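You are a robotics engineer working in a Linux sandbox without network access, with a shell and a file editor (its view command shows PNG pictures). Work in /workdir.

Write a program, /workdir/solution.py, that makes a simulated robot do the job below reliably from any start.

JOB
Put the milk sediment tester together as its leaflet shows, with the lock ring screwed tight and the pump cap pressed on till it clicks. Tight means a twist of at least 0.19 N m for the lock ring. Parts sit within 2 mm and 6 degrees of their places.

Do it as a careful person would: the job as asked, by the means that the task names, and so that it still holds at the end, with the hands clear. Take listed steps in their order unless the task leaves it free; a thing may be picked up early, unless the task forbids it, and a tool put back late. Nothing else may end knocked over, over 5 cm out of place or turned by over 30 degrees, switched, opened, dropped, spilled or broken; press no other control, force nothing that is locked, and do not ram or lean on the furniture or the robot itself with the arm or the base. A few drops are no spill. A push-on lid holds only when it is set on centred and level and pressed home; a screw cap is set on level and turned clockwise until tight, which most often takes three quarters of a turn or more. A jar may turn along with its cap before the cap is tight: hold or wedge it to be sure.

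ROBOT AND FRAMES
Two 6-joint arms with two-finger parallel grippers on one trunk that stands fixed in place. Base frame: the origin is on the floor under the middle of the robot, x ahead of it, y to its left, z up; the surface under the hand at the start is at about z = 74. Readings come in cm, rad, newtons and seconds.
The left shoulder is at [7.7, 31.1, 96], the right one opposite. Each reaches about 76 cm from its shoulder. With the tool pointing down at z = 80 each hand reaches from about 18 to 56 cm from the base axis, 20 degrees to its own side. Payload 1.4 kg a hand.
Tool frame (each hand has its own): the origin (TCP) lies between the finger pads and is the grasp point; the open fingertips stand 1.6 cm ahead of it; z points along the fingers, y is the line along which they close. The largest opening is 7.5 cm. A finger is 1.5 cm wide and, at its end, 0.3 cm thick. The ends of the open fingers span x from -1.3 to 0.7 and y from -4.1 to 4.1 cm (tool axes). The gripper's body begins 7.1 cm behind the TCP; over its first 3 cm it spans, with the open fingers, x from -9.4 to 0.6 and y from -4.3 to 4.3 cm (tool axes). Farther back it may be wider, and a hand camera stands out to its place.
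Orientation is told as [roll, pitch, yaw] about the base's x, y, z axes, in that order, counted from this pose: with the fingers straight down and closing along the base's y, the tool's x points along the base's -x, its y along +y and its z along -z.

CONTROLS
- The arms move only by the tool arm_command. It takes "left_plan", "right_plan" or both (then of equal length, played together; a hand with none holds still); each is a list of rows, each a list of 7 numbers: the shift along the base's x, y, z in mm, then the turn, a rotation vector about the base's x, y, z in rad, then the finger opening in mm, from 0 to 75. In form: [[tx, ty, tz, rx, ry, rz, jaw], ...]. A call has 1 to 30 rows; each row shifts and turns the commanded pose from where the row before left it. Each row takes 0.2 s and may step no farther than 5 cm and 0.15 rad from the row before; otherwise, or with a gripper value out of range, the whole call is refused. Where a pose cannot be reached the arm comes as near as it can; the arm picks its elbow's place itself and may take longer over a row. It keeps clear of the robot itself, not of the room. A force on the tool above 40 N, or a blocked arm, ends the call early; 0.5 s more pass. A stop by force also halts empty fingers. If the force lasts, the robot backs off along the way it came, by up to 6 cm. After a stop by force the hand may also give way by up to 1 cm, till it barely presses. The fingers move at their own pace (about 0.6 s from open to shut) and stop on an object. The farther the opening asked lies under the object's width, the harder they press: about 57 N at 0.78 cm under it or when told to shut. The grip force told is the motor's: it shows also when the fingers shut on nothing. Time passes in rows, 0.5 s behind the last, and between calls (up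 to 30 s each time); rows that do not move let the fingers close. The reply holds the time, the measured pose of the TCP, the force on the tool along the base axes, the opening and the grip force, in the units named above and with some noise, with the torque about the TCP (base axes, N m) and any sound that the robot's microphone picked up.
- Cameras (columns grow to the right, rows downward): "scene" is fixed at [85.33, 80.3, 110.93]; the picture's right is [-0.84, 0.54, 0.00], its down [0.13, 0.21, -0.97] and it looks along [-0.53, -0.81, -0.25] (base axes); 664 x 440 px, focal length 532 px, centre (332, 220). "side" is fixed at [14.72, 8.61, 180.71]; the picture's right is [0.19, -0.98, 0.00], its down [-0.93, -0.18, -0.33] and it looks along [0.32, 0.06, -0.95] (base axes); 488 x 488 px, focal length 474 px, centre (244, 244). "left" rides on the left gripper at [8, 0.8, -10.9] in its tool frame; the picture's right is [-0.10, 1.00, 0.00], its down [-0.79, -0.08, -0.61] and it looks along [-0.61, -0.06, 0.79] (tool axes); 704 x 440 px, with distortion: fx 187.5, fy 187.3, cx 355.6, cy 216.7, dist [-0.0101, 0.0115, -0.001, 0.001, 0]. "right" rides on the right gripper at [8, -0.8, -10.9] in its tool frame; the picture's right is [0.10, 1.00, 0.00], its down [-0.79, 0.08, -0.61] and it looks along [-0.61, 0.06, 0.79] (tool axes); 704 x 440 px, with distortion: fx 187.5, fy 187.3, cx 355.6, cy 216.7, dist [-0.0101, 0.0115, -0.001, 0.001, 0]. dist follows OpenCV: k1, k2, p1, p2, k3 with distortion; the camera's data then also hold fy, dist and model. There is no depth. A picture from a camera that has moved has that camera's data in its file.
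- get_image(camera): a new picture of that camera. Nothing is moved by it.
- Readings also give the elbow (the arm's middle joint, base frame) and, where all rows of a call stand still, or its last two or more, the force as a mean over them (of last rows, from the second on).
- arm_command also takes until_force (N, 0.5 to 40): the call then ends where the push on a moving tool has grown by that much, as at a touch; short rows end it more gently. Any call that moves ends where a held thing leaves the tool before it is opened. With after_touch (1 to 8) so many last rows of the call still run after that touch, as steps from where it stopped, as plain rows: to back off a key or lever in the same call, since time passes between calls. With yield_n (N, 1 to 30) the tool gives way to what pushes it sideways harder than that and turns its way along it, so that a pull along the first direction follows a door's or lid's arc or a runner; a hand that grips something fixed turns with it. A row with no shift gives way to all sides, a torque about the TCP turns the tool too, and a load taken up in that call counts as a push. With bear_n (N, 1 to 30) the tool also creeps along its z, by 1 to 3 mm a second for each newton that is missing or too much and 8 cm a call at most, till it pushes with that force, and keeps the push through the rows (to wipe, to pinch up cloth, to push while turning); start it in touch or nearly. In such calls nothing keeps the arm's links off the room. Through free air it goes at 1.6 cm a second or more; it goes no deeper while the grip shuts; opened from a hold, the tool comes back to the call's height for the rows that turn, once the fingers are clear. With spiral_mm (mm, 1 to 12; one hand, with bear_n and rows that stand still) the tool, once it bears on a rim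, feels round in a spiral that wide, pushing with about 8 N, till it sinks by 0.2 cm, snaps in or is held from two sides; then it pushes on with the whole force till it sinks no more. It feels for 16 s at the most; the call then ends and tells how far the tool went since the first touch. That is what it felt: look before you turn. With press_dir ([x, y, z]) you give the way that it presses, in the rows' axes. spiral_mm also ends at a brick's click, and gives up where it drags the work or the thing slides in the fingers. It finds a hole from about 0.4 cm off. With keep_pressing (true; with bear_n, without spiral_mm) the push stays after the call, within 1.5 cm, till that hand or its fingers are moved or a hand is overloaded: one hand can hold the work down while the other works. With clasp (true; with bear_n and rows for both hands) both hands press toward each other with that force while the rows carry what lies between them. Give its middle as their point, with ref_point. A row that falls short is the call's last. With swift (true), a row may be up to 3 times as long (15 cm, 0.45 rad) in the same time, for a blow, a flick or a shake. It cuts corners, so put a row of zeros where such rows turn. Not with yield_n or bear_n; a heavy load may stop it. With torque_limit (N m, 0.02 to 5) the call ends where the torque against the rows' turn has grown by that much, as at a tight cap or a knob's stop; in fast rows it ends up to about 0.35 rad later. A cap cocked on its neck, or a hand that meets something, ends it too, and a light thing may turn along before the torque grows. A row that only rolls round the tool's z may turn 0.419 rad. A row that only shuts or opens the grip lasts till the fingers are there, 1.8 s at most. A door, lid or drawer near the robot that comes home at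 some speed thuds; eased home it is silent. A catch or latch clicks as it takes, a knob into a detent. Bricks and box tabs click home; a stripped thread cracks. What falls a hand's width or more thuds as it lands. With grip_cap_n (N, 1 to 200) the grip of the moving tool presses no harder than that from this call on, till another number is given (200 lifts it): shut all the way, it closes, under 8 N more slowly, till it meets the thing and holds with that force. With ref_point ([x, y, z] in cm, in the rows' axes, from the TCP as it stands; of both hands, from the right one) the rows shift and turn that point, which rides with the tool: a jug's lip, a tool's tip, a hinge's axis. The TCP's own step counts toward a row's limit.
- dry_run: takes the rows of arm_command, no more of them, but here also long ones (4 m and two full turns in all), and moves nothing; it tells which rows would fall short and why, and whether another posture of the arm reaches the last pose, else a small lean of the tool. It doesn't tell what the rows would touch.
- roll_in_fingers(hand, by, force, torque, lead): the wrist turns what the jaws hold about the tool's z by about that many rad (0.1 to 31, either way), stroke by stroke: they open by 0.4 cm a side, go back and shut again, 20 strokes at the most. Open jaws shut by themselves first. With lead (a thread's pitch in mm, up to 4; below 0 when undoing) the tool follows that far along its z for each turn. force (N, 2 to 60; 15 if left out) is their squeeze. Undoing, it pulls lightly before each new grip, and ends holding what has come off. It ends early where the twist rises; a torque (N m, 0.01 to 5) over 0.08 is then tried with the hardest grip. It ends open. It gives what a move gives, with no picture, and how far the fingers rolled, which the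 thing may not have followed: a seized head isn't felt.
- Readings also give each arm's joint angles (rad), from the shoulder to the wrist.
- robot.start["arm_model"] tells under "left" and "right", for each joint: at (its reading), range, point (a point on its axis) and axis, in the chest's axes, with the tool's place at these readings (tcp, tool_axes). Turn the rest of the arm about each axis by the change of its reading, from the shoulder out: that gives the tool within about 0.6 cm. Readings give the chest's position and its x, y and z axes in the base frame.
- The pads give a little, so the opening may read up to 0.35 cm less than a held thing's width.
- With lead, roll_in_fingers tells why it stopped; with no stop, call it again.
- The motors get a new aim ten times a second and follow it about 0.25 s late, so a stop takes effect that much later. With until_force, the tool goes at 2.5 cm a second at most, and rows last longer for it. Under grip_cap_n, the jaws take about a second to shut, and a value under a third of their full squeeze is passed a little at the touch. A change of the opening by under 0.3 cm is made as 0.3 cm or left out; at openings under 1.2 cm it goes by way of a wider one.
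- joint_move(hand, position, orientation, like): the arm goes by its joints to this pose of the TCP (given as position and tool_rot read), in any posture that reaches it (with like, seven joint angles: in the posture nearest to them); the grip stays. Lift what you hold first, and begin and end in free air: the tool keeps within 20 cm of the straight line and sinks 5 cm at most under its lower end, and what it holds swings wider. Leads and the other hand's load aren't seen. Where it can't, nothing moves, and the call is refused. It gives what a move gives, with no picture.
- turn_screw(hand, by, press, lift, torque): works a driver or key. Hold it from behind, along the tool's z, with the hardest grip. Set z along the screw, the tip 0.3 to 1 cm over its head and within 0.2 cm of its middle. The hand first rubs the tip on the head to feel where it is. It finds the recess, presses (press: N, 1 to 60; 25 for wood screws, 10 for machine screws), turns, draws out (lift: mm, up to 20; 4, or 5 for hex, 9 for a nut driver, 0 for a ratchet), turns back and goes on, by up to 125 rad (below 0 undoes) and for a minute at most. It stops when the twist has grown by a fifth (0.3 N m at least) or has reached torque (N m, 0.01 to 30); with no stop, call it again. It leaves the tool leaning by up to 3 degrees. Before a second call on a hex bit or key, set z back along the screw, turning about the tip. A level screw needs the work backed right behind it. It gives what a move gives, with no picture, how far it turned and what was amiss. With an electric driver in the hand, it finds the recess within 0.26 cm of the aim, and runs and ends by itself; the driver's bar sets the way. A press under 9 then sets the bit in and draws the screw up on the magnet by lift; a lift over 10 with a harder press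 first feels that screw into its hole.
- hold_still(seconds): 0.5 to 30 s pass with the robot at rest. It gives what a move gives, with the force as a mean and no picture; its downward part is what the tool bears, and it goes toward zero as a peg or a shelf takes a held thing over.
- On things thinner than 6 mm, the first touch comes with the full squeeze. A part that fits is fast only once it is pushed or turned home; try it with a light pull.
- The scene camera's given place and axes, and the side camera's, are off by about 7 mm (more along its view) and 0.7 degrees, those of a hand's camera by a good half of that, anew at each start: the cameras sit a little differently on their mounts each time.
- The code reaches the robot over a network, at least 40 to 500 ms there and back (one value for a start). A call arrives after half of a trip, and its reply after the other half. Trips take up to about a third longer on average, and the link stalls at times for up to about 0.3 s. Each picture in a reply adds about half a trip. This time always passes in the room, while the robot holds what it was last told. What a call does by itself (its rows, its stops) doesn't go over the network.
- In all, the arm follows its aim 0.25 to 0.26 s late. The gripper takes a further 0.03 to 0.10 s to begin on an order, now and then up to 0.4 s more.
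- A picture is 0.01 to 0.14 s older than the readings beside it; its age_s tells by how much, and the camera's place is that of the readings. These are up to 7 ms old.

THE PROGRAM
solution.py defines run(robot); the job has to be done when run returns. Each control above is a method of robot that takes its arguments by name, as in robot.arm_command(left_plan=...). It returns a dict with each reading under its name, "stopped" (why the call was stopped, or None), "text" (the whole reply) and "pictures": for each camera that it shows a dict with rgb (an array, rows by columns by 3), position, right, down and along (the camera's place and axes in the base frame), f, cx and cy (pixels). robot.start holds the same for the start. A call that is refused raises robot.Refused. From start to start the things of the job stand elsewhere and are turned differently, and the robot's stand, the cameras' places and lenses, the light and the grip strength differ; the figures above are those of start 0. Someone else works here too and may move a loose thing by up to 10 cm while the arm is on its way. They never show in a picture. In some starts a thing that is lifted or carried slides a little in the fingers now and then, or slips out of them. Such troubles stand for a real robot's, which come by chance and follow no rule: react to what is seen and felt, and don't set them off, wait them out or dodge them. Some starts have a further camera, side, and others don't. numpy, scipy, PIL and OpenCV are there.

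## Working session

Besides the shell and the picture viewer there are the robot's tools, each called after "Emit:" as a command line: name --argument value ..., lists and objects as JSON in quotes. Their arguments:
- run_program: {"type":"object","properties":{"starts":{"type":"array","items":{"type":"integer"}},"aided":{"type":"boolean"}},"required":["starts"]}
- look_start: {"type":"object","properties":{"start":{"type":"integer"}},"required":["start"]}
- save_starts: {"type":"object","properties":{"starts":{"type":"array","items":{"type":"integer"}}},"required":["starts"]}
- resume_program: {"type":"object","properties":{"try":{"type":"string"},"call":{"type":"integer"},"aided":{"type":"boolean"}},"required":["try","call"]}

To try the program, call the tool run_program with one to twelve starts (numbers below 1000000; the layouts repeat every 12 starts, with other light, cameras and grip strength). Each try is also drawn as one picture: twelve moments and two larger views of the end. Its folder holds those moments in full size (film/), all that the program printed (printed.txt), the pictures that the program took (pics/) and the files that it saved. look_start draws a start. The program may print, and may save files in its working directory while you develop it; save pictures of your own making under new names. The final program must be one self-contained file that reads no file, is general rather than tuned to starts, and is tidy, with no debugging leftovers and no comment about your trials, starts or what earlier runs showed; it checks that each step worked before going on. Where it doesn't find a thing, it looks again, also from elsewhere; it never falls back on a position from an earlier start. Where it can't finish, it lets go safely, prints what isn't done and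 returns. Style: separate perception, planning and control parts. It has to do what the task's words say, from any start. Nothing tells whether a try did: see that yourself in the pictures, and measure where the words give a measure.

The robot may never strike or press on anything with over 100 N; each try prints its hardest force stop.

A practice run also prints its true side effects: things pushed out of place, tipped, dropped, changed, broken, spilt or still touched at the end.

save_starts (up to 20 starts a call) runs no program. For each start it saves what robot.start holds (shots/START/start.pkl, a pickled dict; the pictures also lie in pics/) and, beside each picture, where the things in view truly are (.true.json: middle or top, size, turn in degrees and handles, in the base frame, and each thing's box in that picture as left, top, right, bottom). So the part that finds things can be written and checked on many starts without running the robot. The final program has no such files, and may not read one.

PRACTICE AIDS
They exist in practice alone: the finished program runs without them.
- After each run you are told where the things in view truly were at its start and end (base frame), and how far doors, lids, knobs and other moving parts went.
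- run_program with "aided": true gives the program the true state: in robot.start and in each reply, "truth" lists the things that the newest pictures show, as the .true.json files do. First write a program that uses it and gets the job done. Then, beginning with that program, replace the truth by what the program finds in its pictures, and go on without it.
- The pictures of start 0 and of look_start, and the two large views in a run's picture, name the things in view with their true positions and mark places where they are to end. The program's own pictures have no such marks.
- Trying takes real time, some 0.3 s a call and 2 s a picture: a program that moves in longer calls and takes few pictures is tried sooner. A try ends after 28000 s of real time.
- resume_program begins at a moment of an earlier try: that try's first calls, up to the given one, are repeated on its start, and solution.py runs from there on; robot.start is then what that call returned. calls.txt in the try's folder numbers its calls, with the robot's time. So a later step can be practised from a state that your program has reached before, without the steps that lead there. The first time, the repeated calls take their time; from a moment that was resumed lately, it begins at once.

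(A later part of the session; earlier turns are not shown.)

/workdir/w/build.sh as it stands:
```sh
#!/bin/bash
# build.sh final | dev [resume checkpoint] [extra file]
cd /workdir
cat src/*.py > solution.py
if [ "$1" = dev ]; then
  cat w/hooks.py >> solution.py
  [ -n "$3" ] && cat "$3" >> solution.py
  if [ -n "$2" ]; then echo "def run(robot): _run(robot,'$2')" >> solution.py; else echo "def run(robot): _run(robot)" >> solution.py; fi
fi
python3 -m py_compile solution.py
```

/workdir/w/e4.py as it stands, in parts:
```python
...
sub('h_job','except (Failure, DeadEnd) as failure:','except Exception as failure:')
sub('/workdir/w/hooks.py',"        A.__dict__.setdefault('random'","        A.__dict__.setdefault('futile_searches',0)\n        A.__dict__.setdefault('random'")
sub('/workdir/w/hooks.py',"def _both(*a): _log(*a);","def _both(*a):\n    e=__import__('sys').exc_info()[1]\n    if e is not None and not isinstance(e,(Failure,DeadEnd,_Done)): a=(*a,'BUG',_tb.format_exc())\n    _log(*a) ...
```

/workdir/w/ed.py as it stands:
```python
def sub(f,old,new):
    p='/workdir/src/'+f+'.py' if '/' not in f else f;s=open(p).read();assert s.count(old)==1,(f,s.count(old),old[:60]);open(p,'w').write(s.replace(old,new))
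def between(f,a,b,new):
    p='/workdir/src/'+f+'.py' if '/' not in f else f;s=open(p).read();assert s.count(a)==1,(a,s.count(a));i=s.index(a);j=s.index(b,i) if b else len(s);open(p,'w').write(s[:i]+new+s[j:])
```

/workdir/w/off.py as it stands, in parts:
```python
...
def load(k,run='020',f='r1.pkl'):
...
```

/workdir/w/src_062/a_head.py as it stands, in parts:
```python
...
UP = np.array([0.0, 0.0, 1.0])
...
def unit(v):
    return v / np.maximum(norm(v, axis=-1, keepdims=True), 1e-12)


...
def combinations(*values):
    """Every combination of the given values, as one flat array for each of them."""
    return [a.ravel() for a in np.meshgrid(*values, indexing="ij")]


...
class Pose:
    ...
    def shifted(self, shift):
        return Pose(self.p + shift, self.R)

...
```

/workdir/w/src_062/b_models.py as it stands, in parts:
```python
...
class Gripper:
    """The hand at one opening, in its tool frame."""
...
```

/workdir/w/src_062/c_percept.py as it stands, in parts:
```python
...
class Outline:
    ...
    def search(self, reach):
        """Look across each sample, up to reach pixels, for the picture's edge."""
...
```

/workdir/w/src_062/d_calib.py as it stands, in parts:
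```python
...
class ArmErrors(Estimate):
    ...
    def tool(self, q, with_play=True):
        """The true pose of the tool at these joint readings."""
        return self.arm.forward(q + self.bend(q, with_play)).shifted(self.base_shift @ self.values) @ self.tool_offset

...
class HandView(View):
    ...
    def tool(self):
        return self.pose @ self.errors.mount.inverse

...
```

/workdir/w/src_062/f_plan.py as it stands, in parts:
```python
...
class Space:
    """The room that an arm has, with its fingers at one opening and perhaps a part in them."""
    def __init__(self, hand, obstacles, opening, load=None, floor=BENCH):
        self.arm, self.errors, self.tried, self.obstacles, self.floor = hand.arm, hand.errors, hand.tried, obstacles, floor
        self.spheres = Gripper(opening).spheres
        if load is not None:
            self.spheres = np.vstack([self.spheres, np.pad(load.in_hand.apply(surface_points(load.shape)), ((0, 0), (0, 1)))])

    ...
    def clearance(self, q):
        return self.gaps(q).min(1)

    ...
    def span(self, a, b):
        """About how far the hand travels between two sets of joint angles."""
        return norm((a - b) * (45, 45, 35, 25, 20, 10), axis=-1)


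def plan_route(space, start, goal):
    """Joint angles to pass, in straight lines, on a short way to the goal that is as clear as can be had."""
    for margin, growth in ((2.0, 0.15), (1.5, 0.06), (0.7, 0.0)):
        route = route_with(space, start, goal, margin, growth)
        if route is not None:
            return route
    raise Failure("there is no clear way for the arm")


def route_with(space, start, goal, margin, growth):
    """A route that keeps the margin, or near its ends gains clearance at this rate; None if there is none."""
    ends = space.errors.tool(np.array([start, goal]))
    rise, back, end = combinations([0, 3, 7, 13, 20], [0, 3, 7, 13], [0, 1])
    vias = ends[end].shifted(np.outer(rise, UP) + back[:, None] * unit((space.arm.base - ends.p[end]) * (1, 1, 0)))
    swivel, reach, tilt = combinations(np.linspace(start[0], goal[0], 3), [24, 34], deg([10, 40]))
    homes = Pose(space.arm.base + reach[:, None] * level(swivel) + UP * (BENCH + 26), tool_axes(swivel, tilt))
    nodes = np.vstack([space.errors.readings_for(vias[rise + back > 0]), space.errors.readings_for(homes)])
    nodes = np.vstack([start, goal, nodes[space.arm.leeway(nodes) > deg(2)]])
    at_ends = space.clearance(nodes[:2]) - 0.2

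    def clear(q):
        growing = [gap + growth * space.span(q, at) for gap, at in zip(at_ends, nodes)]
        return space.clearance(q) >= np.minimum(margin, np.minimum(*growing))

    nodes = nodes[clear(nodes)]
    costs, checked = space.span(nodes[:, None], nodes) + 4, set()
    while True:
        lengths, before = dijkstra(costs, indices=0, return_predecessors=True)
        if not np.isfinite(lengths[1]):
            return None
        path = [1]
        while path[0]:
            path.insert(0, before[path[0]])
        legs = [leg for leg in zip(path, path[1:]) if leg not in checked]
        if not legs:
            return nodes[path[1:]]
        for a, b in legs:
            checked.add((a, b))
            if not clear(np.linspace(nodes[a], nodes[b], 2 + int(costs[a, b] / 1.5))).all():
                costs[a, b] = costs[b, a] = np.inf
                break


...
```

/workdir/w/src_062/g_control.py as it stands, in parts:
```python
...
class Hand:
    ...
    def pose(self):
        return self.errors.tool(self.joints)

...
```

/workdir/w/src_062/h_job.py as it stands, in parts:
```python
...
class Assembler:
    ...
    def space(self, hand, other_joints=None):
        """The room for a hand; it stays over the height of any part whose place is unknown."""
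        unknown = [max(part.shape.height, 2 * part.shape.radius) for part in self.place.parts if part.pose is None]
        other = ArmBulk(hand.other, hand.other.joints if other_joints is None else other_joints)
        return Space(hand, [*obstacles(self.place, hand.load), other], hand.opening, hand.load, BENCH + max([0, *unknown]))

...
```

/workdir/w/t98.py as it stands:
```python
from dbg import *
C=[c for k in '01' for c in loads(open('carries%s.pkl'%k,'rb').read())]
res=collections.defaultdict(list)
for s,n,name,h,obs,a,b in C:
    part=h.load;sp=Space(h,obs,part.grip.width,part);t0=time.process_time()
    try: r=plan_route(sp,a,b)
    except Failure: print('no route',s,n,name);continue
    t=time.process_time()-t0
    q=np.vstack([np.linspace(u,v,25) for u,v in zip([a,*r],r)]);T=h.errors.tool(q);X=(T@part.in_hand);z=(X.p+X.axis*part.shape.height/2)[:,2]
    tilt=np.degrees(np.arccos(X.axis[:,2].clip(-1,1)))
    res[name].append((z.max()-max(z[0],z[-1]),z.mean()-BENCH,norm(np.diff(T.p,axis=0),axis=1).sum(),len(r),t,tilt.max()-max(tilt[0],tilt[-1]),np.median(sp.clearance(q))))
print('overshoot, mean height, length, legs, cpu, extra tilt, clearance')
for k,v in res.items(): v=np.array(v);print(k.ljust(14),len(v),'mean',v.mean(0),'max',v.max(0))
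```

```bash
cd /workdir/w; cat > /tmp/e.py <<'E'
import sys;sys.path.insert(0,'/workdir/w')
from ed import *
sub('f_plan','''        self.spheres = Gripper(opening).spheres
        if load is not None:''','''        self.spheres, self.loaded = Gripper(opening).spheres, load is not None
        if self.loaded:''')
sub('f_plan','''    """A route that keeps the margin, or near its ends gains clearance at this rate; None if there is none."""
    ends = space.errors.tool(np.array([start, goal]))
    rise, back, end = combinations([0, 3, 7, 13, 20], [0, 3, 7, 13], [0, 1])
    vias = ends[end].shifted(np.outer(rise, UP) + back[:, None] * unit((space.arm.base - ends.p[end]) * (1, 1, 0)))
''','''    """A route that keeps the margin, or near its ends gains clearance at this rate; None if there is none.

    A part is carried no higher than it has to be.
    """
    rise, back, share = combinations([0, 3, 7, 13, 20], [0, 3, 7, 13], np.linspace(0, 1, 4 if space.loaded else 2))
    direct = space.errors.tool(start + np.outer(share, goal - start))
    vias = direct.shifted(np.outer(rise, UP) + back[:, None] * unit((space.arm.base - direct.p) * (1, 1, 0)))
''')
sub('f_plan','''    costs, checked = space.span(nodes[:, None], nodes) + 4, set()
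''','''    heights = space.errors.tool(nodes).p[:, 2]
    excess = space.loaded * (heights - heights[:2].max()).clip(min=0)
    spans, checked = space.span(nodes[:, None], nodes) + 4, set()
    costs = spans + 2 * excess
''')
sub('f_plan','2 + int(costs[a, b] / 1.5)','2 + int(spans[a, b] / 1.5)')
E
python3 /tmp/e.py; export OMP_NUM_THREADS=1 OPENBLAS_NUM_THREADS=1; time python3 t98.py
```

```text
overshoot, mean height, length, legs, cpu, extra tilt, clearance
drain insert   26 mean [ 0.25  8.52 21.25  2.04  0.09  0.92  3.55] max [ 2.37 10.05 30.88  3.    0.16  5.73  5.39]
sieve disc     24 mean [ 0.36  9.69 15.83  1.96  0.06  0.    3.42] max [ 3.39 11.06 19.47  2.    0.21  0.    4.3 ]
seal ring      22 mean [ 0.14  9.57 23.22  2.05  0.07  0.22  3.7 ] max [ 1.75 10.73 36.08  3.    0.11  1.91  5.97]
filter pad     25 mean [ 0.39 10.68 15.97  1.84  0.06  0.27  3.53] max [ 0.81 11.98 19.11  2.    0.09  5.68  4.43]
tester barrel  26 mean [ 0.46 14.49 21.27  2.12  0.13  0.17  3.12] max [ 3.   17.05 34.79  3.    0.32  0.45  4.13]
lock ring      31 mean [ 0.99 18.73 33.71  2.13  0.41  0.93  3.58] max [18.   20.38 85.28  3.    4.18  7.19  5.7 ]
pump cap       35 mean [ 2.8  17.94 30.75  2.26  0.64  0.4   3.88] max [12.2  22.4  45.04  4.    1.38  3.34  5.72]
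real	0m50.030s
user	0m49.625s
sys	0m0.071s
```

```bash
cd /workdir/w; cat > t99.py <<'E'
from dbg import *
C=[c for k in '01' for c in loads(open('carries%s.pkl'%k,'rb').read())]
for s,n,name,h,obs,a,b in C:
    if name[:4] not in('lock','pump'): continue
    part=h.load;sp=Space(h,obs,part.grip.width,part)
    r=plan_route(sp,a,b)
    q=np.vstack([np.linspace(u,v,25) for u,v in zip([a,*r],r)]);T=h.errors.tool(q);z=T.p[:,2]
    o=z.max()-max(z[0],z[-1])
    if o>3.5: print(s,n,name,h.name,'over %.1f'%o,'ends gap',sp.clearance(np.array([a,b])),'foot',obs[8].pose.p[:2],'\n   ',*np.round(h.errors.tool(np.vstack([a,r])).p))
E
export OMP_NUM_THREADS=1 OPENBLAS_NUM_THREADS=1; time python3 t99.py
```

```text
254 635 pump cap left over 5.8 ends gap [1.81 2.5 ] foot [51.93 -4.91] 
    [ 40. -15.  80.] [ 38. -13.  87.] [ 49. -10. 102.] [51. -4. 96.]
256 695 pump cap right over 12.1 ends gap [0.96 3.08] foot [51.25 -9.92] 
    [64. -9. 80.] [ 55. -21.  92.] [ 48. -27.  80.]
256 748 pump cap right over 3.8 ends gap [3.07 2.53] foot [51.25 -9.92] 
    [ 45. -24.  81.] [ 52. -15. 100.] [ 51. -10.  97.]
243 931 pump cap right over 4.1 ends gap [3.11 2.46] foot [56.94 -4.88] 
    [ 59. -26.  80.] [ 63. -11. 100.] [56. -5. 96.]
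247 705 pump cap right over 4.3 ends gap [2.99 2.53] foot [51.88 -9.96] 
    [ 48. -33.  80.] [ 52. -18. 101.] [ 51. -10.  97.]
249 743 pump cap right over 3.5 ends gap [2.91 2.49] foot [51.96 -0.05] 
    [ 48. -25.  80.] [ 53.  -8. 100.] [51. -1. 97.]
251 395 lock ring right over 18.7 ends gap [2.73 3.02] foot [51.69 -9.9 ] 
    [63.  0. 81.] [61. -1. 94.] [ 39. -39. 100.] [ 48. -28.  81.]
253 647 pump cap right over 4.2 ends gap [2.96 2.54] foot [51.99 -9.99] 
    [ 47. -27.  80.] [ 52. -16. 101.] [ 51. -10.  97.]
255 565 pump cap right over 4.0 ends gap [2.99 2.5 ] foot [57.   -4.84] 
    [ 60. -27.  80.] [ 64. -10. 100.] [56. -5. 96.]
257 637 pump cap right over 4.4 ends gap [3.04 2.54] foot [ 51.92 -10.01] 
    [ 44. -25.  80.] [ 50. -16. 101.] [ 51. -10.  97.]
259 606 pump cap right over 4.2 ends gap [3.   2.54] foot [51.84 -9.99] 
    [ 48. -33.  80.] [ 52. -18. 101.] [ 51. -10.  97.]
263 596 pump cap right over 4.4 ends gap [2.36 2.54] foot [51.92 -9.94] 
    [ 46. -29.  80.] [ 51. -17. 101.] [ 51. -10.  97.]
real	0m35.491s
user	0m35.315s
sys	0m0.084s
```

```bash
cd /workdir/w; cat > /tmp/e.py <<'E'
import sys;sys.path.insert(0,'/workdir/w')
from ed import *
sub('f_plan','for margin, growth in ((2.0, 0.15), (1.5, 0.06), (0.7, 0.0)):','for margin, growth in ((2.5 if space.loaded else 2.0, 0.15), (1.5, 0.06), (0.7, 0.0)):')
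E
python3 /tmp/e.py; python3 - <<'E'
import glob,re,collections
D=collections.defaultdict(list)
for f in sorted(glob.glob('../runs/0[45][46]_start*/log.txt')):
    cur=None
    for l in open(f):
        if 'PLAN' in l: cur=l.split('PLAN ')[1][:6]
        m=re.search(r'shut \w+ ([\d.]+)\s*$',l)
        if m and cur: D[cur].append(float(m.group(1)))
for k,v in D.items(): print(k,len(v),sorted(v)[:9],sorted(v)[len(v)//2],sorted(v)[-3:])
E
for s in 274 275; do echo; echo $s; ls ../runs/062_start$s/pics/*.json | sed -n '14,110p' | while read f; do python3 -c "
import json;j=json.load(open('$f'));print('$f'.split('/')[-1][:-5],round(j['position'][2]),end=' | ')"; done; done
```

```text
drain  39 [4.37, 4.38, 4.38, 4.39, 4.4, 4.41, 4.41, 4.41, 4.41] 4.43 [4.46, 4.46, 4.47]
sieve  38 [0.0, 3.37, 3.37, 3.37, 3.38, 3.38, 3.38, 3.39, 3.39] 3.4 [3.43, 3.43, 3.48]
seal r 33 [4.3, 4.32, 4.33, 4.33, 4.33, 4.33, 4.33, 4.34, 4.35] 4.4 [4.46, 4.46, 4.46]
filter 38 [0.0, 0.0, 1.15, 3.28, 3.29, 3.29, 3.29, 3.3, 3.3] 3.31 [3.33, 3.33, 3.34]
tester 37 [3.65, 3.65, 3.66, 3.66, 3.67, 3.67, 3.68, 3.68, 3.7] 3.73 [3.77, 3.77, 4.0]
lock r 41 [5.58, 5.6, 5.6, 5.63, 5.64, 5.64, 5.65, 5.66, 5.66] 5.74 [5.78, 5.78, 5.78]
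pump c 75 [4.64, 4.65, 4.65, 4.66, 4.66, 4.67, 4.67, 4.67, 4.67] 4.72 [4.81, 4.93, 5.02]

274
042_right 97 | 046_right 101 | 050_right 102 | 053_right 99 | 057_right 103 | 064_left 93 | 069_right 89 | 077_left 89 | 080_left 85 | 084_left 83 | 088_left 85 | 094_right 90 | 095_left 92 | 096_left 92 | 097_right 90 | 101_left 92 | 102_right 89 | 110_left 89 | 111_right 89 | 121_left 88 | 122_right 89 | 129_left 92 | 130_right 89 | 138_right 95 | 141_right 92 | 149_right 90 | 158_right 89 | 169_right 90 | 192_left 92 | 199_right 88 | 206_left 88 | 210_left 86 | 215_left 83 | 219_left 86 | 224_right 92 | 225_left 94 | 226_left 94 | 228_right 92 | 231_left 94 | 232_right 92 | 239_left 91 | 240_right 92 | 246_left 91 | 247_right 92 | 253_left 95 | 254_right 92 | 261_left 88 | 264_left 84 | 268_left 81 | 276_left 82 | 281_left 84 | 286_right 93 | 287_left 93 | 288_left 93 | 289_right 93 | 296_left 91 | 297_right 93 | 308_left 90 | 309_right 93 | 315_left 95 | 316_right 93 | 324_right 90 | 328_right 86 | 333_right 84 | 337_right 86 | 344_left 93 | 345_right 94 | 346_right 94 | 347_left 93 | 356_right 91 | 357_left 93 | 360_right 91 | 361_left 93 | 367_right 95 | 368_left 93 | 375_left 90 | 378_left 86 | 389_left 84 | 394_left 86 | 401_right 92 | 402_left 96 | 403_left 96 | 404_right 92 | 411_left 94 | 412_right 92 | 417_left 93 | 418_right 92 | 424_left 97 | 425_right 92 | 431_right 83 | 434_right 79 | 440_right 77 | 444_right 79 | 451_left 96 | 452_right 99 | 453_right 99 | 454_left 96 | 
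275
041_right 98 | 045_right 100 | 049_right 102 | 052_right 99 | 056_right 103 | 061_left 93 | 067_right 94 | 075_right 89 | 079_right 85 | 085_right 82 | 090_right 85 | 096_left 89 | 097_right 92 | 098_right 92 | 099_left 89 | 101_right 92 | 102_left 89 | 110_right 89 | 111_left 89 | 127_right 88 | 128_left 89 | 134_right 92 | 135_left 89 | 142_right 96 | 146_right 92 | 149_right 89 | 153_right 91 | 160_left 90 | 161_right 90 | 162_right 90 | 164_left 90 | 171_right 87 | 172_left 90 | 177_right 86 | 178_left 90 | 184_right 91 | 185_left 90 | 192_right 87 | 195_right 83 | 200_right 81 | 204_right 83 | 210_left 91 | 211_right 92 | 212_right 92 | 213_left 91 | 216_right 92 | 217_left 91 | 224_right 90 | 225_left 91 | 233_right 89 | 234_left 91 | 241_right 88 | 242_left 91 | 249_right 93 | 250_left 91 | 258_right 92 | 262_right 88 | 270_right 86 | 281_left 93 | 288_right 92 | 293_right 91 | 298_right 88 | 311_right 86 | 324_right 86 | 328_right 88 | 334_left 88 | 335_right 96 | 336_right 96 | 337_left 88 | 344_right 93 | 345_left 88 | 351_right 97 | 352_left 88 | 359_right 91 | 362_right 87 | 367_right 85 | 371_right 88 | 377_left 88 | 378_right 97 | 379_right 97 | 380_left 88 | 386_right 95 | 387_left 88 | 392_right 94 | 393_left 88 | 400_right 98 | 401_left 88 | 407_left 82 | 410_left 79 | 415_left 76 | 420_left 78 | 427_right 96 | 428_left 98 | 429_left 98 | 430_right 96 | 432_left 98 | 433_right 96 | 
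```

```bash
cd /workdir/w; cat > /tmp/m2.py <<'E'
import sys,cv2,numpy as np
ims=[]
for f in sys.argv[2:]:
    im=cv2.imread(f)[110:270,260:450][::-1,::-1];im=cv2.resize(im,None,fx=2,fy=2,interpolation=cv2.INTER_CUBIC);cv2.putText(im,f.split('start')[1][:3]+' '+f.split('/')[-1],(5,20),0,.6,(0,255,255),2);ims.append(im)
while len(ims)%4: ims.append(ims[0]*0)
cv2.imwrite(sys.argv[1],np.vstack([np.hstack(ims[i:i+4]) for i in range(0,len(ims),4)]))
E
python3 /tmp/m2.py a.png ../runs/062_start274/pics/{141_right,149_right,158_right,169_right,210_left,215_left}.png ../runs/062_start275/pics/{262_right,270_right,293_right,311_right,324_right,328_right}.png
```

```text
(no output)
```

View /workdir/w/a.png

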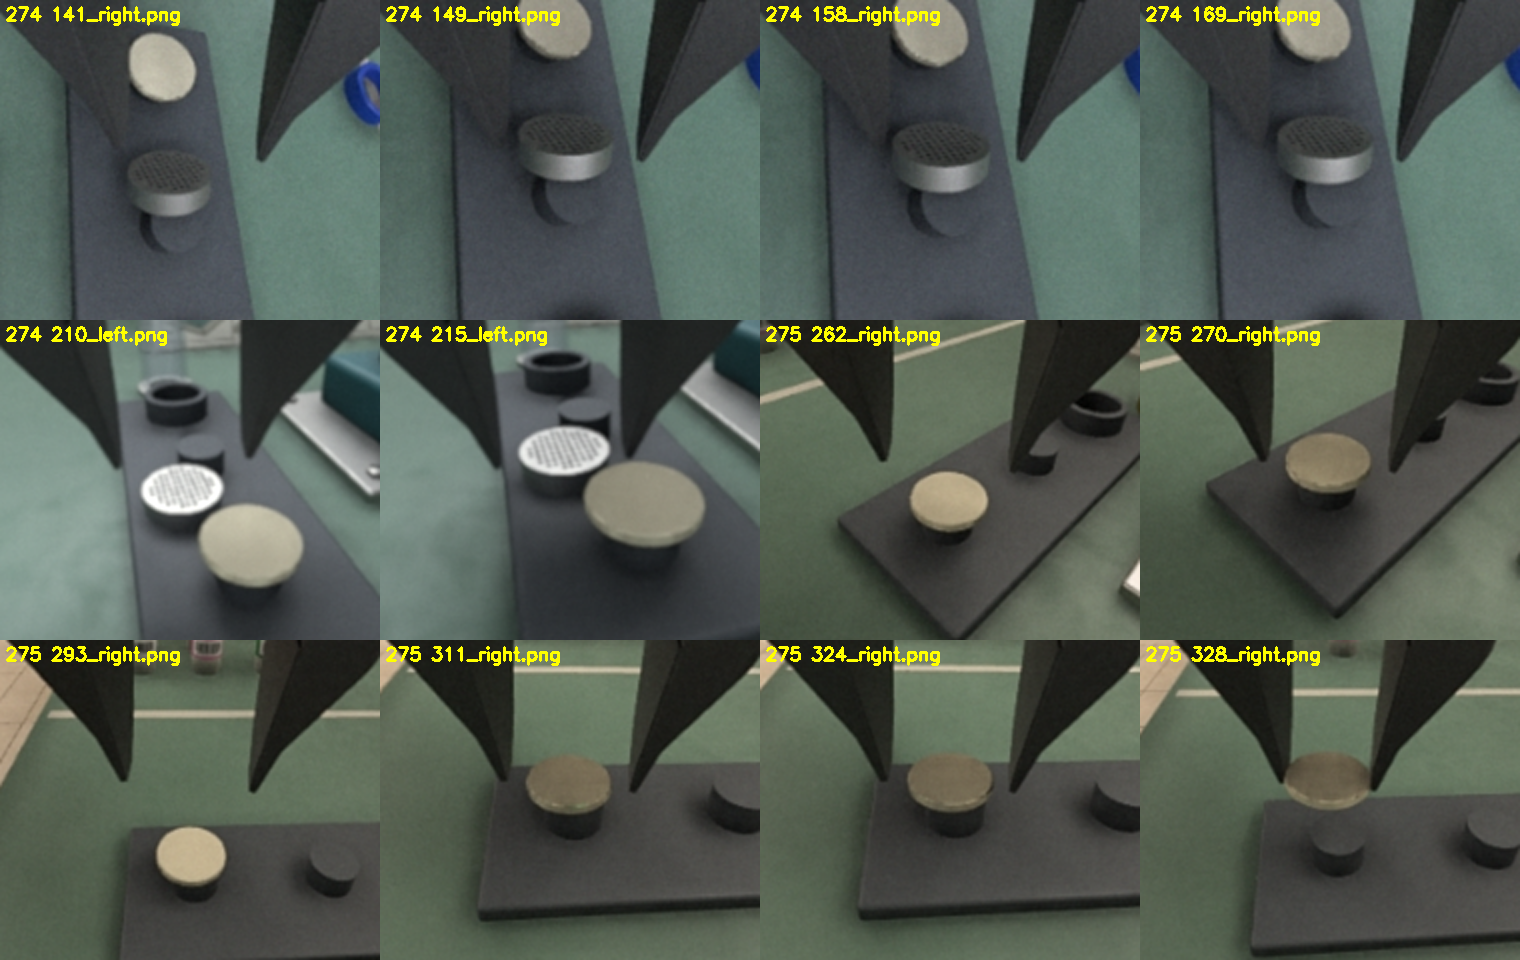

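```bash
cd /workdir; w/build.sh dev
```

```text
(no output)
```

Emit:
run_program --starts '[276,277,278,279,280,281,283,284,285,286,287]' --aided true

```text
start 276: the program ran to its end; ended at 1311 s after 749 calls; force stops 0; side effects: none; picture: runs/063_start276/film.png
truly, at the start (base frame, cm): drain insert middle [59.2, 19.8, 75.1], turned -151.0 degrees; sieve disc middle [59.4, 9.6, 76.7], turned -125.0 degrees; seal ring middle [42.6, 3.3, 74.7], turned -149.0 degrees; filter pad middle [55.0, 14.6, 76.4], turned -140.0 degrees; tester barrel middle [34.6, -6.0, 79.0], turned -52.0 degrees; lock ring middle [38.8, -29.3, 76.2], turned -174.0 degrees; pump cap middle [50.0, -15.2, 76.4], turned -169.0 degrees; clamp knob middle [16.6, -27.2, 75.1], turned -135.0 degrees; stand cover middle [20.9, -43.5, 75.5], turned -135.0 degrees
truly, at the end (base frame, cm): drain insert middle [50.9, -1.4, 80.9], turned 161.0 degrees; sieve disc middle [51.0, -1.4, 82.2], turned -153.0 degrees; seal ring middle [51.0, -1.4, 82.8], turned -168.0 degrees; filter pad middle [51.0, -1.5, 82.9], turned -134.0 degrees; tester barrel middle [50.9, -1.5, 88.1], turned -45.0 degrees; lock ring middle [50.9, -1.4, 82.3], turned -103.0 degrees; pump cap middle [50.9, -1.5, 96.0], turned -135.0 degrees; clamp knob middle [16.6, -27.2, 75.1], turned -135.0 degrees; stand cover middle [20.9, -43.5, 75.5], turned -135.0 degrees; leaflet middle [33.1, -61.4, 87.3], turned -135.0 degrees
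[273] filter pad: the fingers missed it
[749] The tester is assembled.
[749] TRUE off drai [0 1 0] siev [1 1 0] seal [1 1 0] filt [1 0 0] test [0 0 0] lock [0 1 0] pump [ 0  0 -1]
[749] END real 1090s cpu 158s stack 7

start 277: the program ran to its end; ended at 1142 s after 713 calls; force stops 0; side effects: none; picture: runs/063_start277/film.png
truly, at the start (base frame, cm): drain insert middle [59.1, -1.9, 75.1], turned -38.0 degrees; sieve disc middle [47.6, 3.7, 76.1], turned -89.0 degrees; seal ring middle [52.9, 21.5, 74.7], turned 105.0 degrees; filter pad middle [43.5, 3.3, 76.4], turned -90.0 degrees; tester barrel middle [49.5, -38.9, 79.0], turned -114.0 degrees; lock ring middle [38.6, -16.4, 76.2], turned 27.0 degrees; pump cap middle [51.9, -27.7, 76.4], turned -38.0 degrees; test sample middle [39.0, 41.0, 78.0], turned -90.0 degrees; test sample middle [39.0, 48.5, 78.0], turned -90.0 degrees; test sample middle [39.0, 33.5, 78.0], turned -90.0 degrees; rubber stopper middle [37.8, -60.5, 75.9], turned -90.0 degrees; test sample middle [46.5, 41.0, 78.0], turned -90.0 degrees; test sample middle [46.5, 48.5, 78.0], turned -90.0 degrees; test sample middle [46.5, 33.5, 78.0], turned -90.0 degrees; rubber stopper middle [37.8, -66.5, 75.9], turned -90.0 degrees; rubber stopper middle [43.0, -60.5, 75.9], turned -90.0 degrees
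truly, at the end (base frame, cm): drain insert middle [52.0, -9.9, 80.9], turned -23.0 degrees; sieve disc middle [52.0, -9.9, 82.2], turned -75.0 degrees; seal ring middle [52.0, -9.9, 82.8], turned 55.0 degrees; filter pad middle [51.9, -9.9, 82.9], turned -84.0 degrees; tester barrel middle [52.1, -9.9, 88.1], turned -69.0 degrees; lock ring middle [52.0, -10.0, 82.3], turned 6.0 degrees; pump cap middle [52.1, -9.9, 96.0], turned -130.0 degrees; test sample middle [39.0, 33.5, 78.0], turned -90.0 degrees; test sample middle [39.0, 41.0, 78.0], turned -90.0 degrees; test sample middle [46.5, 33.5, 78.0], turned -90.0 degrees; test sample middle [39.0, 48.5, 78.0], turned -90.0 degrees; test sample middle [46.5, 41.0, 78.0], turned -90.0 degrees; test sample middle [46.5, 48.5, 78.0], turned -90.0 degrees; test sample middle [54.0, 33.5, 78.0], turned -90.0 degrees; clamp knob middle [46.0, -52.5, 75.1], turned -90.0 degrees; test sample middle [54.0, 48.5, 78.0], turned -90.0 degrees
[713] The tester is assembled.
[713] TRUE off drai [0 1 0] siev [0 1 0] seal [0 1 0] filt [-1  1  0] test [1 1 0] lock [0 0 0] pump [ 1  1 -1]
[713] END real 973s cpu 143s stack 7

start 278: the program ran to its end; ended at 1770 s after 547 calls; force stops 0; side effects: none; picture: runs/063_start278/film.png
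truly, at the start (base frame, cm): drain insert middle [39.5, 20.2, 75.1], turned 50.0 degrees; sieve disc middle [51.7, 9.2, 76.4], turned -86.0 degrees; seal ring middle [58.5, -15.0, 74.7], turned 59.0 degrees; filter pad middle [43.0, 9.0, 76.4], turned -90.0 degrees; tester barrel middle [40.0, -34.9, 79.0], turned -14.0 degrees; lock ring middle [49.2, -28.5, 76.2], turned -124.0 degrees; pump cap middle [42.0, -12.7, 76.4], turned -128.0 degrees; test sample middle [39.0, 38.5, 78.0], turned -90.0 degrees; test sample middle [39.0, 46.0, 78.0], turned -90.0 degrees; test sample middle [39.0, 53.5, 78.0], turned -90.0 degrees; test sample middle [46.5, 38.5, 78.0], turned -90.0 degrees; test sample middle [46.5, 46.0, 78.0], turned -90.0 degrees; test sample middle [46.5, 53.5, 78.0], turned -90.0 degrees; test sample middle [54.0, 38.5, 78.0], turned -90.0 degrees; test sample middle [54.0, 53.5, 78.0], turned -90.0 degrees; clamp knob middle [46.0, -47.5, 75.1], turned -90.0 degrees
truly, at the end (base frame, cm): drain insert middle [52.0, -4.9, 80.9], turned 25.0 degrees; sieve disc middle [58.7, -11.9, 75.1], turned -152.0 degrees; seal ring middle [60.2, -21.0, 74.7], turned 78.0 degrees; filter pad middle [43.0, 9.0, 76.4], turned -90.0 degrees; tester barrel middle [40.0, -34.9, 79.0], turned -14.0 degrees; lock ring middle [49.2, -28.5, 76.2], turned -124.0 degrees; pump cap middle [42.0, -12.7, 76.4], turned -128.0 degrees; test sample middle [39.0, 38.5, 78.0], turned -90.0 degrees; test sample middle [39.0, 46.0, 78.0], turned -90.0 degrees; test sample middle [46.5, 38.5, 78.0], turned -90.0 degrees; test sample middle [46.5, 46.0, 78.0], turned -90.0 degrees; test sample middle [39.0, 53.5, 78.0], turned -90.0 degrees; clamp knob middle [46.0,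 -47.5, 75.1], turned -90.0 degrees; test sample middle [54.0, 38.5, 78.0], turned -90.0 degrees; rubber stopper middle [37.8, -55.5, 75.9], turned -90.0 degrees; test sample middle [46.5, 53.5, 78.0], turned -90.0 degrees
[191] sieve disc: it is not on the tester
[229] sieve disc: the sieve disc is no longer where it was seen
[344] sieve disc: it lies otherwise than it seemed
[363] sieve disc: the fingers missed it
[404] sieve disc: the sieve disc is no longer where it was seen
[425] sieve disc: the sieve disc is no longer where it was seen
[458] sieve disc: it lies otherwise than it seemed
[466] sieve disc: the sieve disc is no longer where it was seen
[499] sieve disc: it lies otherwise than it seemed
[519] sieve disc: the sieve disc is no longer where it was seen
[536] sieve disc: it lies otherwise than it seemed
[541] sieve disc: it lies otherwise than it seemed
[546] sieve disc: it lies otherwise than it seemed
[547] Not done: sieve disc, seal ring, filter pad, tester barrel, lock ring, pump cap
[547] TRUE off drai [0 1 0] siev [ 67 -69 -71] seal [  82 -160  -81] filt [-90 140 -65] test [-120 -299  -91] lock [ -28 -235  -61] pump [-100  -77 -197]
[547] END real 1712s cpu 789s stack 1

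start 279: the program ran to its end; ended at 1117 s after 736 calls; force stops 0; side effects: none; picture: runs/063_start279/film.png
truly, at the start (base frame, cm): drain insert middle [52.8, -18.9, 75.1], turned -74.0 degrees; sieve disc middle [54.4, 8.6, 76.7], turned -86.0 degrees; seal ring middle [55.0, 19.7, 74.7], turned -30.0 degrees; filter pad middle [49.1, 9.1, 76.4], turned -86.0 degrees; tester barrel middle [42.9, -13.5, 79.0], turned -11.0 degrees; lock ring middle [42.9, -33.4, 76.2], turned 9.0 degrees; pump cap middle [62.0, -24.2, 76.4], turned -130.0 degrees; test sample middle [44.0, 46.0, 78.0], turned -90.0 degrees; test sample middle [44.0, 38.5, 78.0], turned -90.0 degrees; test sample middle [44.0, 53.5, 78.0], turned -90.0 degrees; rubber stopper middle [42.8, -55.5, 75.9], turned -90.0 degrees; test sample middle [51.5, 46.0, 78.0], turned -90.0 degrees; rubber stopper middle [42.8, -61.5, 75.9], turned -90.0 degrees; test sample middle [51.5, 38.5, 78.0], turned -90.0 degrees; test sample middle [51.5, 53.5, 78.0], turned -90.0 degrees; rubber stopper middle [48.0, -55.5, 75.9], turned -90.0 degrees
truly, at the end (base frame, cm): drain insert middle [57.0, -5.0, 80.9], turned -44.0 degrees; sieve disc middle [57.0, -5.0, 82.2], turned -96.0 degrees; seal ring middle [56.9, -5.0, 82.8], turned -62.0 degrees; filter pad middle [57.0, -5.0, 82.9], turned -115.0 degrees; tester barrel middle [56.9, -5.1, 88.1], turned 11.0 degrees; lock ring middle [57.0, -5.0, 82.3], turned 70.0 degrees; pump cap middle [56.9, -5.1, 96.0], turned -127.0 degrees; test sample middle [44.0, 38.5, 78.0], turned -90.0 degrees; test sample middle [44.0, 46.0, 78.0], turned -90.0 degrees; test sample middle [51.5, 38.5, 78.0], turned -90.0 degrees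; test sample middle [44.0, 53.5, 78.0], turned -90.0 degrees; test sample middle [51.5, 46.0, 78.0], turned -90.0 degrees; rubber stopper middle [42.8, -55.5, 75.9], turned -90.0 degrees; clamp knob middle [51.0, -47.5, 75.1], turned -90.0 degrees; test sample middle [59.0, 38.5, 78.0], turned -90.0 degrees; test sample middle [51.5, 53.5, 78.0], turned -90.0 degrees
[262] filter pad: the fingers missed it
[736] The tester is assembled.
[736] TRUE off drai [0 0 0] siev [0 0 0] seal [-1  0  0] filt [0 0 0] test [-1 -1  0] lock [0 0 0] pump [-1 -1 -1]
[736] END real 1015s cpu 155s stack 7

start 280: the program ran to its end; ended at 1108 s after 737 calls; force stops 0; side effects: none; picture: runs/063_start280/film.png
truly, at the start (base frame, cm): drain insert middle [47.5, 17.7, 75.1], turned 166.0 degrees; sieve disc middle [50.2, 4.2, 76.7], turned -97.0 degrees; seal ring middle [41.1, -5.5, 74.7], turned -24.0 degrees; filter pad middle [43.0, 4.0, 76.4], turned -90.0 degrees; tester barrel middle [43.6, -15.8, 79.0], turned 2.0 degrees; lock ring middle [49.7, -35.6, 76.2], turned -146.0 degrees; pump cap middle [62.6, -6.8, 76.4], turned 170.0 degrees; test sample middle [39.0, 41.0, 78.0], turned -90.0 degrees; test sample middle [39.0, 48.5, 78.0], turned -90.0 degrees; test sample middle [39.0, 33.5, 78.0], turned -90.0 degrees; test sample middle [46.5, 41.0, 78.0], turned -90.0 degrees; test sample middle [46.5, 48.5, 78.0], turned -90.0 degrees; test sample middle [46.5, 33.5, 78.0], turned -90.0 degrees; test sample middle [54.0, 48.5, 78.0], turned -90.0 degrees; test sample middle [54.0, 33.5, 78.0], turned -90.0 degrees; test sample middle [61.5, 41.0, 78.0], turned -90.0 degrees
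truly, at the end (base frame, cm): drain insert middle [52.0, -9.9, 80.9], turned 140.0 degrees; sieve disc middle [52.0, -9.9, 82.2], turned -96.0 degrees; seal ring middle [52.0, -10.0, 82.8], turned -22.0 degrees; filter pad middle [52.0, -9.9, 82.9], turned -94.0 degrees; tester barrel middle [51.9, -10.0, 88.1], turned -5.0 degrees; lock ring middle [52.0, -10.0, 82.3], turned -100.0 degrees; pump cap middle [51.9, -10.0, 96.0], turned 175.0 degrees; test sample middle [39.0, 33.5, 78.0], turned -90.0 degrees; test sample middle [39.0, 41.0, 78.0], turned -90.0 degrees; test sample middle [46.5, 33.5, 78.0], turned -90.0 degrees; test sample middle [39.0, 48.5, 78.0], turned -90.0 degrees; test sample middle [46.5, 41.0, 78.0], turned -90.0 degrees; test sample middle [46.5, 48.5, 78.0], turned -90.0 degrees; test sample middle [54.0, 33.5, 78.0], turned -90.0 degrees; clamp knob middle [46.0, -52.5, 75.1], turned -90.0 degrees; test sample middle [54.0, 48.5, 78.0], turned -90.0 degrees
[737] The tester is assembled.
[737] TRUE off drai [0 1 0] siev [0 1 0] seal [0 0 0] filt [0 1 0] test [-1  0  0] lock [0 0 0] pump [-1  0 -1]
[737] END real 1014s cpu 154s stack 7

start 281: the program ran to its end; ended at 1058 s after 683 calls; force stops 0; side effects: none; picture: runs/063_start281/film.png
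truly, at the start (base frame, cm): drain insert middle [61.4, -13.3, 75.1], turned 22.0 degrees; sieve disc middle [50.4, 4.3, 76.7], turned -92.0 degrees; seal ring middle [53.7, 13.7, 74.7], turned 133.0 degrees; filter pad middle [42.8, 4.2, 76.4], turned -89.0 degrees; tester barrel middle [54.9, -35.5, 79.0], turned -140.0 degrees; lock ring middle [39.8, -15.3, 76.2], turned 7.0 degrees; pump cap middle [44.7, -28.2, 76.4], turned 99.0 degrees; test sample middle [39.0, 41.0, 78.0], turned -90.0 degrees; test sample middle [39.0, 33.5, 78.0], turned -90.0 degrees; test sample middle [39.0, 48.5, 78.0], turned -90.0 degrees; test sample middle [46.5, 41.0, 78.0], turned -90.0 degrees; test sample middle [46.5, 33.5, 78.0], turned -90.0 degrees; test sample middle [46.5, 48.5, 78.0], turned -90.0 degrees; test sample middle [54.0, 33.5, 78.0], turned -90.0 degrees; test sample middle [54.0, 48.5, 78.0], turned -90.0 degrees; test sample middle [61.5, 41.0, 78.0], turned -90.0 degrees
truly, at the end (base frame, cm): drain insert middle [52.0, -9.9, 80.9], turned -24.0 degrees; sieve disc middle [52.0, -9.9, 82.2], turned -97.0 degrees; seal ring middle [52.0, -9.9, 82.8], turned 97.0 degrees; filter pad middle [52.0, -10.0, 82.9], turned -94.0 degrees; tester barrel middle [52.1, -9.9, 88.1], turned -104.0 degrees; lock ring middle [52.0, -10.0, 82.3], turned 13.0 degrees; pump cap middle [52.1, -9.9, 96.0], turned -142.0 degrees; test sample middle [39.0, 33.5, 78.0], turned -90.0 degrees; test sample middle [39.0, 41.0, 78.0], turned -90.0 degrees; test sample middle [46.5, 33.5, 78.0], turned -90.0 degrees; test sample middle [39.0, 48.5, 78.0], turned -90.0 degrees; test sample middle [46.5, 41.0, 78.0], turned -90.0 degrees; test sample middle [46.5, 48.5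, 78.0], turned -90.0 degrees; test sample middle [54.0, 33.5, 78.0], turned -90.0 degrees; test sample middle [54.0, 48.5, 78.0], turned -90.0 degrees; clamp knob middle [46.0, -52.5, 75.1], turned -90.0 degrees
[683] The tester is assembled.
[683] TRUE off drai [0 1 0] siev [0 1 0] seal [0 1 0] filt [0 0 0] test [1 1 0] lock [0 0 0] pump [ 1  1 -1]
[683] END real 938s cpu 144s stack 7

start 283: the program ran to its end; ended at 1366 s after 719 calls; force stops 0; side effects: none; picture: runs/063_start283/film.png
truly, at the start (base frame, cm): drain insert middle [54.2, 19.1, 75.1], turned -3.0 degrees; sieve disc middle [50.7, 4.2, 76.7], turned -88.0 degrees; seal ring middle [40.9, -7.3, 74.7], turned -163.0 degrees; filter pad middle [43.0, 4.0, 76.4], turned -90.0 degrees; tester barrel middle [36.4, -18.1, 79.0], turned 41.0 degrees; lock ring middle [62.0, -4.0, 76.2], turned 150.0 degrees; pump cap middle [52.3, -30.8, 76.4], turned 1.0 degrees; test sample middle [39.0, 41.0, 78.0], turned -90.0 degrees; test sample middle [39.0, 48.5, 78.0], turned -90.0 degrees; test sample middle [39.0, 33.5, 78.0], turned -90.0 degrees; test sample middle [46.5, 41.0, 78.0], turned -90.0 degrees; test sample middle [46.5, 48.5, 78.0], turned -90.0 degrees; test sample middle [46.5, 33.5, 78.0], turned -90.0 degrees; test sample middle [54.0, 48.5, 78.0], turned -90.0 degrees; test sample middle [54.0, 33.5, 78.0], turned -90.0 degrees; test sample middle [61.5, 41.0, 78.0], turned -90.0 degrees
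truly, at the end (base frame, cm): drain insert middle [52.0, -10.0, 80.9], turned -53.0 degrees; sieve disc middle [51.9, -10.0, 82.2], turned -86.0 degrees; seal ring middle [51.9, -10.0, 82.8], turned -162.0 degrees; filter pad middle [52.0, -10.0, 82.9], turned -95.0 degrees; tester barrel middle [51.9, -10.0, 88.1], turned 56.0 degrees; lock ring middle [52.0, -10.0, 82.3], turned 160.0 degrees; pump cap middle [51.9, -10.0, 96.0], turned -160.0 degrees; test sample middle [39.0, 33.5, 78.0], turned -90.0 degrees; test sample middle [39.0, 41.0, 78.0], turned -90.0 degrees; test sample middle [46.5, 33.5, 78.0], turned -90.0 degrees; test sample middle [39.0, 48.5, 78.0], turned -90.0 degrees; test sample middle [46.5, 41.0, 78.0], turned -90.0 degrees; test sample middle [46.5, 48.5, 78.0], turned -90.0 degrees; test sample middle [54.0, 33.5, 78.0], turned -90.0 degrees; clamp knob middle [46.0, -52.5, 75.1], turned -90.0 degrees; test sample middle [54.0, 48.5, 78.0], turned -90.0 degrees
[719] The tester is assembled.
[719] TRUE off drai [0 0 0] siev [-1  0  0] seal [-1  0  0] filt [0 0 0] test [-1  0  0] lock [0 0 0] pump [-1  0 -1]
[719] END real 1065s cpu 146s stack 7

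start 284: the program ran to its end; ended at 1221 s after 790 calls; force stops 0; side effects: none; picture: runs/063_start284/film.png
truly, at the start (base frame, cm): drain insert middle [46.4, 14.6, 75.1], turned -171.0 degrees; sieve disc middle [57.5, 8.6, 76.0], turned -93.0 degrees; seal ring middle [53.9, 15.3, 74.7], turned 147.0 degrees; filter pad middle [48.0, 9.0, 76.4], turned -90.0 degrees; tester barrel middle [47.4, -5.2, 79.0], turned 106.0 degrees; lock ring middle [46.3, -13.9, 76.2], turned -82.0 degrees; pump cap middle [45.8, -31.1, 76.4], turned 130.0 degrees; test sample middle [44.0, 46.0, 78.0], turned -90.0 degrees; test sample middle [44.0, 38.5, 78.0], turned -90.0 degrees; test sample middle [44.0, 53.5, 78.0], turned -90.0 degrees; test sample middle [51.5, 46.0, 78.0], turned -90.0 degrees; test sample middle [51.5, 38.5, 78.0], turned -90.0 degrees; test sample middle [51.5, 53.5, 78.0], turned -90.0 degrees; test sample middle [59.0, 38.5, 78.0], turned -90.0 degrees; test sample middle [59.0, 53.5, 78.0], turned -90.0 degrees
truly, at the end (base frame, cm): drain insert middle [57.0, -5.0, 80.9], turned 163.0 degrees; sieve disc middle [57.0, -5.0, 82.2], turned -116.0 degrees; seal ring middle [56.9, -5.0, 82.8], turned 104.0 degrees; filter pad middle [56.9, -5.0, 82.9], turned -90.0 degrees; tester barrel middle [57.0, -5.0, 88.1], turned 114.0 degrees; lock ring middle [57.0, -5.0, 82.3], turned -80.0 degrees; pump cap middle [57.0, -5.0, 96.0], turned -153.0 degrees; test sample middle [44.0, 38.5, 78.0], turned -90.0 degrees; test sample middle [44.0, 46.0, 78.0], turned -90.0 degrees; test sample middle [51.5, 38.5, 78.0], turned -90.0 degrees; test sample middle [44.0, 53.5, 78.0], turned -90.0 degrees; test sample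 middle [51.5, 46.0, 78.0], turned -90.0 degrees; rubber stopper middle [42.8, -55.5, 75.9], turned -90.0 degrees; clamp knob middle [51.0, -47.5, 75.1], turned -90.0 degrees; test sample middle [59.0, 38.5, 78.0], turned -90.0 degrees; test sample middle [51.5, 53.5, 78.0], turned -90.0 degrees
[236] seal ring: it is off centre
[790] The tester is assembled.
[790] TRUE off drai [0 0 0] siev [0 0 0] seal [-1  0  0] filt [-1  0  0] test [0 0 0] lock [0 0 0] pump [ 0  0 -1]
[790] END real 1035s cpu 146s stack 7

start 285: the program ran to its end; ended at 1458 s after 849 calls; force stops 0; side effects: none; picture: runs/063_start285/film.png
truly, at the start (base frame, cm): drain insert middle [36.9, -2.2, 75.1], turned -60.0 degrees; sieve disc middle [49.4, 14.0, 76.7], turned -89.0 degrees; seal ring middle [61.4, -5.9, 74.7], turned 1.0 degrees; filter pad middle [43.1, 14.2, 76.4], turned -96.0 degrees; tester barrel middle [52.6, -10.0, 79.0], turned -137.0 degrees; lock ring middle [42.5, -12.0, 76.2], turned -120.0 degrees; pump cap middle [48.6, -22.4, 76.4], turned -105.0 degrees; test sample middle [39.0, 43.5, 78.0], turned -90.0 degrees; test sample middle [39.0, 51.0, 78.0], turned -90.0 degrees; test sample middle [39.0, 58.5, 78.0], turned -90.0 degrees; test sample middle [46.5, 43.5, 78.0], turned -90.0 degrees; test sample middle [46.5, 51.0, 78.0], turned -90.0 degrees; test sample middle [46.5, 58.5, 78.0], turned -90.0 degrees; test sample middle [54.0, 43.5, 78.0], turned -90.0 degrees; test sample middle [54.0, 58.5, 78.0], turned -90.0 degrees; test sample middle [61.5, 51.0, 78.0], turned -90.0 degrees
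truly, at the end (base frame, cm): drain insert middle [52.0, 0.0, 80.9], turned -54.0 degrees; sieve disc middle [52.0, 0.0, 82.2], turned -159.0 degrees; seal ring middle [52.1, 0.0, 82.8], turned 37.0 degrees; filter pad middle [52.0, 0.0, 82.9], turned -127.0 degrees; tester barrel middle [52.1, 0.0, 88.1], turned -142.0 degrees; lock ring middle [52.0, 0.0, 82.3], turned -100.0 degrees; pump cap middle [52.1, 0.0, 96.0], turned -123.0 degrees; test sample middle [39.0, 43.5, 78.0], turned -90.0 degrees; test sample middle [46.5, 43.5, 78.0], turned -90.0 degrees; test sample middle [39.0, 51.0, 78.0], turned -90.0 degrees; rubber stopper middle [37.8, -50.5, 75.9], turned -90.0 degrees; clamp knob middle [46.0, -42.5, 75.1], turned -90.0 degrees; rubber stopper middle [43.0, -50.5, 75.9], turned -90.0 degrees; test sample middle [46.5, 51.0, 78.0], turned -90.0 degrees; rubber stopper middle [37.8, -56.5, 75.9], turned -90.0 degrees; test sample middle [54.0, 43.5, 78.0], turned -90.0 degrees
[178] sieve disc: it is off centre
[196] sieve disc: it slipped out of the fingers
[849] The tester is assembled.
[849] TRUE off drai [0 0 0] siev [0 0 0] seal [1 0 0] filt [0 0 0] test [1 0 0] lock [0 0 0] pump [ 1  0 -1]
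[849] END real 1218s cpu 199s stack 7

start 286: the program ran to its end; ended at 1262 s after 792 calls; force stops 0; side effects: none; picture: runs/063_start286/film.png
truly, at the start (base frame, cm): drain insert middle [32.7, 7.0, 75.1], turned -17.0 degrees; sieve disc middle [48.3, 13.7, 76.4], turned -85.0 degrees; seal ring middle [42.6, 31.8, 74.7], turned -100.0 degrees; filter pad middle [43.0, 14.0, 76.4], turned -90.0 degrees; tester barrel middle [62.8, 13.9, 79.0], turned 79.0 degrees; lock ring middle [56.3, -24.2, 76.2], turned -19.0 degrees; pump cap middle [39.4, -19.6, 76.4], turned -70.0 degrees; rubber stopper middle [37.8, -50.5, 75.9], turned -90.0 degrees; test sample middle [39.0, 43.5, 78.0], turned -90.0 degrees; rubber stopper middle [37.8, -56.5, 75.9], turned -90.0 degrees; rubber stopper middle [43.0, -50.5, 75.9], turned -90.0 degrees; test sample middle [46.5, 43.5, 78.0], turned -90.0 degrees; clamp knob middle [46.0, -42.5, 75.1], turned -90.0 degrees; rubber stopper middle [43.0, -56.5, 75.9], turned -90.0 degrees; rubber stopper middle [48.2, -50.5, 75.9], turned -90.0 degrees; test sample middle [39.0, 51.0, 78.0], turned -90.0 degrees
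truly, at the end (base frame, cm): drain insert middle [52.0, 0.0, 80.9], turned -18.0 degrees; sieve disc middle [52.0, -0.1, 82.2], turned -64.0 degrees; seal ring middle [52.0, 0.0, 82.8], turned -130.0 degrees; filter pad middle [51.9, -0.1, 82.9], turned -115.0 degrees; tester barrel middle [52.0, 0.1, 88.1], turned 57.0 degrees; lock ring middle [52.0, 0.0, 82.3], turned 10.0 degrees; pump cap middle [52.0, 0.1, 96.0], turned -133.0 degrees; test sample middle [39.0, 43.5, 78.0], turned -90.0 degrees; test sample middle [46.5, 43.5, 78.0], turned -90.0 degrees; test sample middle [39.0, 51.0, 78.0], turned -90.0 degrees; rubber stopper middle [37.8, -50.5, 75.9], turned -90.0 degrees; clamp knob middle [46.0, -42.5, 75.1], turned -90.0 degrees; rubber stopper middle [43.0, -50.5, 75.9], turned -90.0 degrees; test sample middle [46.5, 51.0, 78.0], turned -90.0 degrees; test sample middle [54.0, 43.5, 78.0], turned -90.0 degrees; rubber stopper middle [37.8, -56.5, 75.9], turned -90.0 degrees
[64] drain insert: the drain insert is no longer where it was seen
[154] sieve disc: the fingers missed it
[297] seal ring: it is off centre
[792] The tester is assembled.
[792] TRUE off drai [0 0 0] siev [ 0 -1  0] seal [0 0 0] filt [-1 -1  0] test [0 1 0] lock [0 0 0] pump [ 0  1 -1]
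[792] END real 1071s cpu 162s stack 7

start 287: the program ran to its end; ended at 1221 s after 792 calls; force stops 0; side effects: none; picture: runs/063_start287/film.png
truly, at the start (base frame, cm): drain insert middle [44.4, -13.7, 75.1], turned -4.0 degrees; sieve disc middle [48.3, 4.4, 76.4], turned -99.0 degrees; seal ring middle [45.6, 16.3, 74.7], turned -143.0 degrees; filter pad middle [43.0, 4.0, 76.4], turned -90.0 degrees; tester barrel middle [32.7, -16.6, 79.0], turned -69.0 degrees; lock ring middle [64.5, 0.3, 76.2], turned -144.0 degrees; pump cap middle [60.5, -15.3, 76.4], turned -94.0 degrees; test sample middle [39.0, 41.0, 78.0], turned -90.0 degrees; test sample middle [39.0, 48.5, 78.0], turned -90.0 degrees; test sample middle [39.0, 33.5, 78.0], turned -90.0 degrees; test sample middle [46.5, 41.0, 78.0], turned -90.0 degrees; test sample middle [46.5, 48.5, 78.0], turned -90.0 degrees; test sample middle [46.5, 33.5, 78.0], turned -90.0 degrees; test sample middle [54.0, 48.5, 78.0], turned -90.0 degrees; test sample middle [54.0, 33.5, 78.0], turned -90.0 degrees; test sample middle [61.5, 41.0, 78.0], turned -90.0 degrees
truly, at the end (base frame, cm): drain insert middle [52.0, -10.0, 80.9], turned -9.0 degrees; sieve disc middle [52.0, -10.0, 82.2], turned 160.0 degrees; seal ring middle [52.0, -10.1, 82.8], turned -159.0 degrees; filter pad middle [52.0, -9.9, 82.9], turned -100.0 degrees; tester barrel middle [52.0, -10.1, 88.1], turned -62.0 degrees; lock ring middle [52.0, -10.0, 82.3], turned -107.0 degrees; pump cap middle [52.0, -10.1, 96.0], turned -133.0 degrees; test sample middle [39.0, 33.5, 78.0], turned -90.0 degrees; test sample middle [39.0, 41.0, 78.0], turned -90.0 degrees; test sample middle [46.5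, 33.5, 78.0], turned -90.0 degrees; test sample middle [39.0, 48.5, 78.0], turned -90.0 degrees; test sample middle [46.5, 41.0, 78.0], turned -90.0 degrees; test sample middle [46.5, 48.5, 78.0], turned -90.0 degrees; test sample middle [54.0, 33.5, 78.0], turned -90.0 degrees; clamp knob middle [46.0, -52.5, 75.1], turned -90.0 degrees; test sample middle [54.0, 48.5, 78.0], turned -90.0 degrees
[383] lock ring: it slipped out of the fingers
[792] The tester is assembled.
[792] TRUE off drai [0 0 0] siev [0 0 0] seal [ 0 -1  0] filt [0 1 0] test [ 0 -1  0] lock [0 0 0] pump [ 0 -1 -1]
[792] END real 1067s cpu 158s stack 7
```

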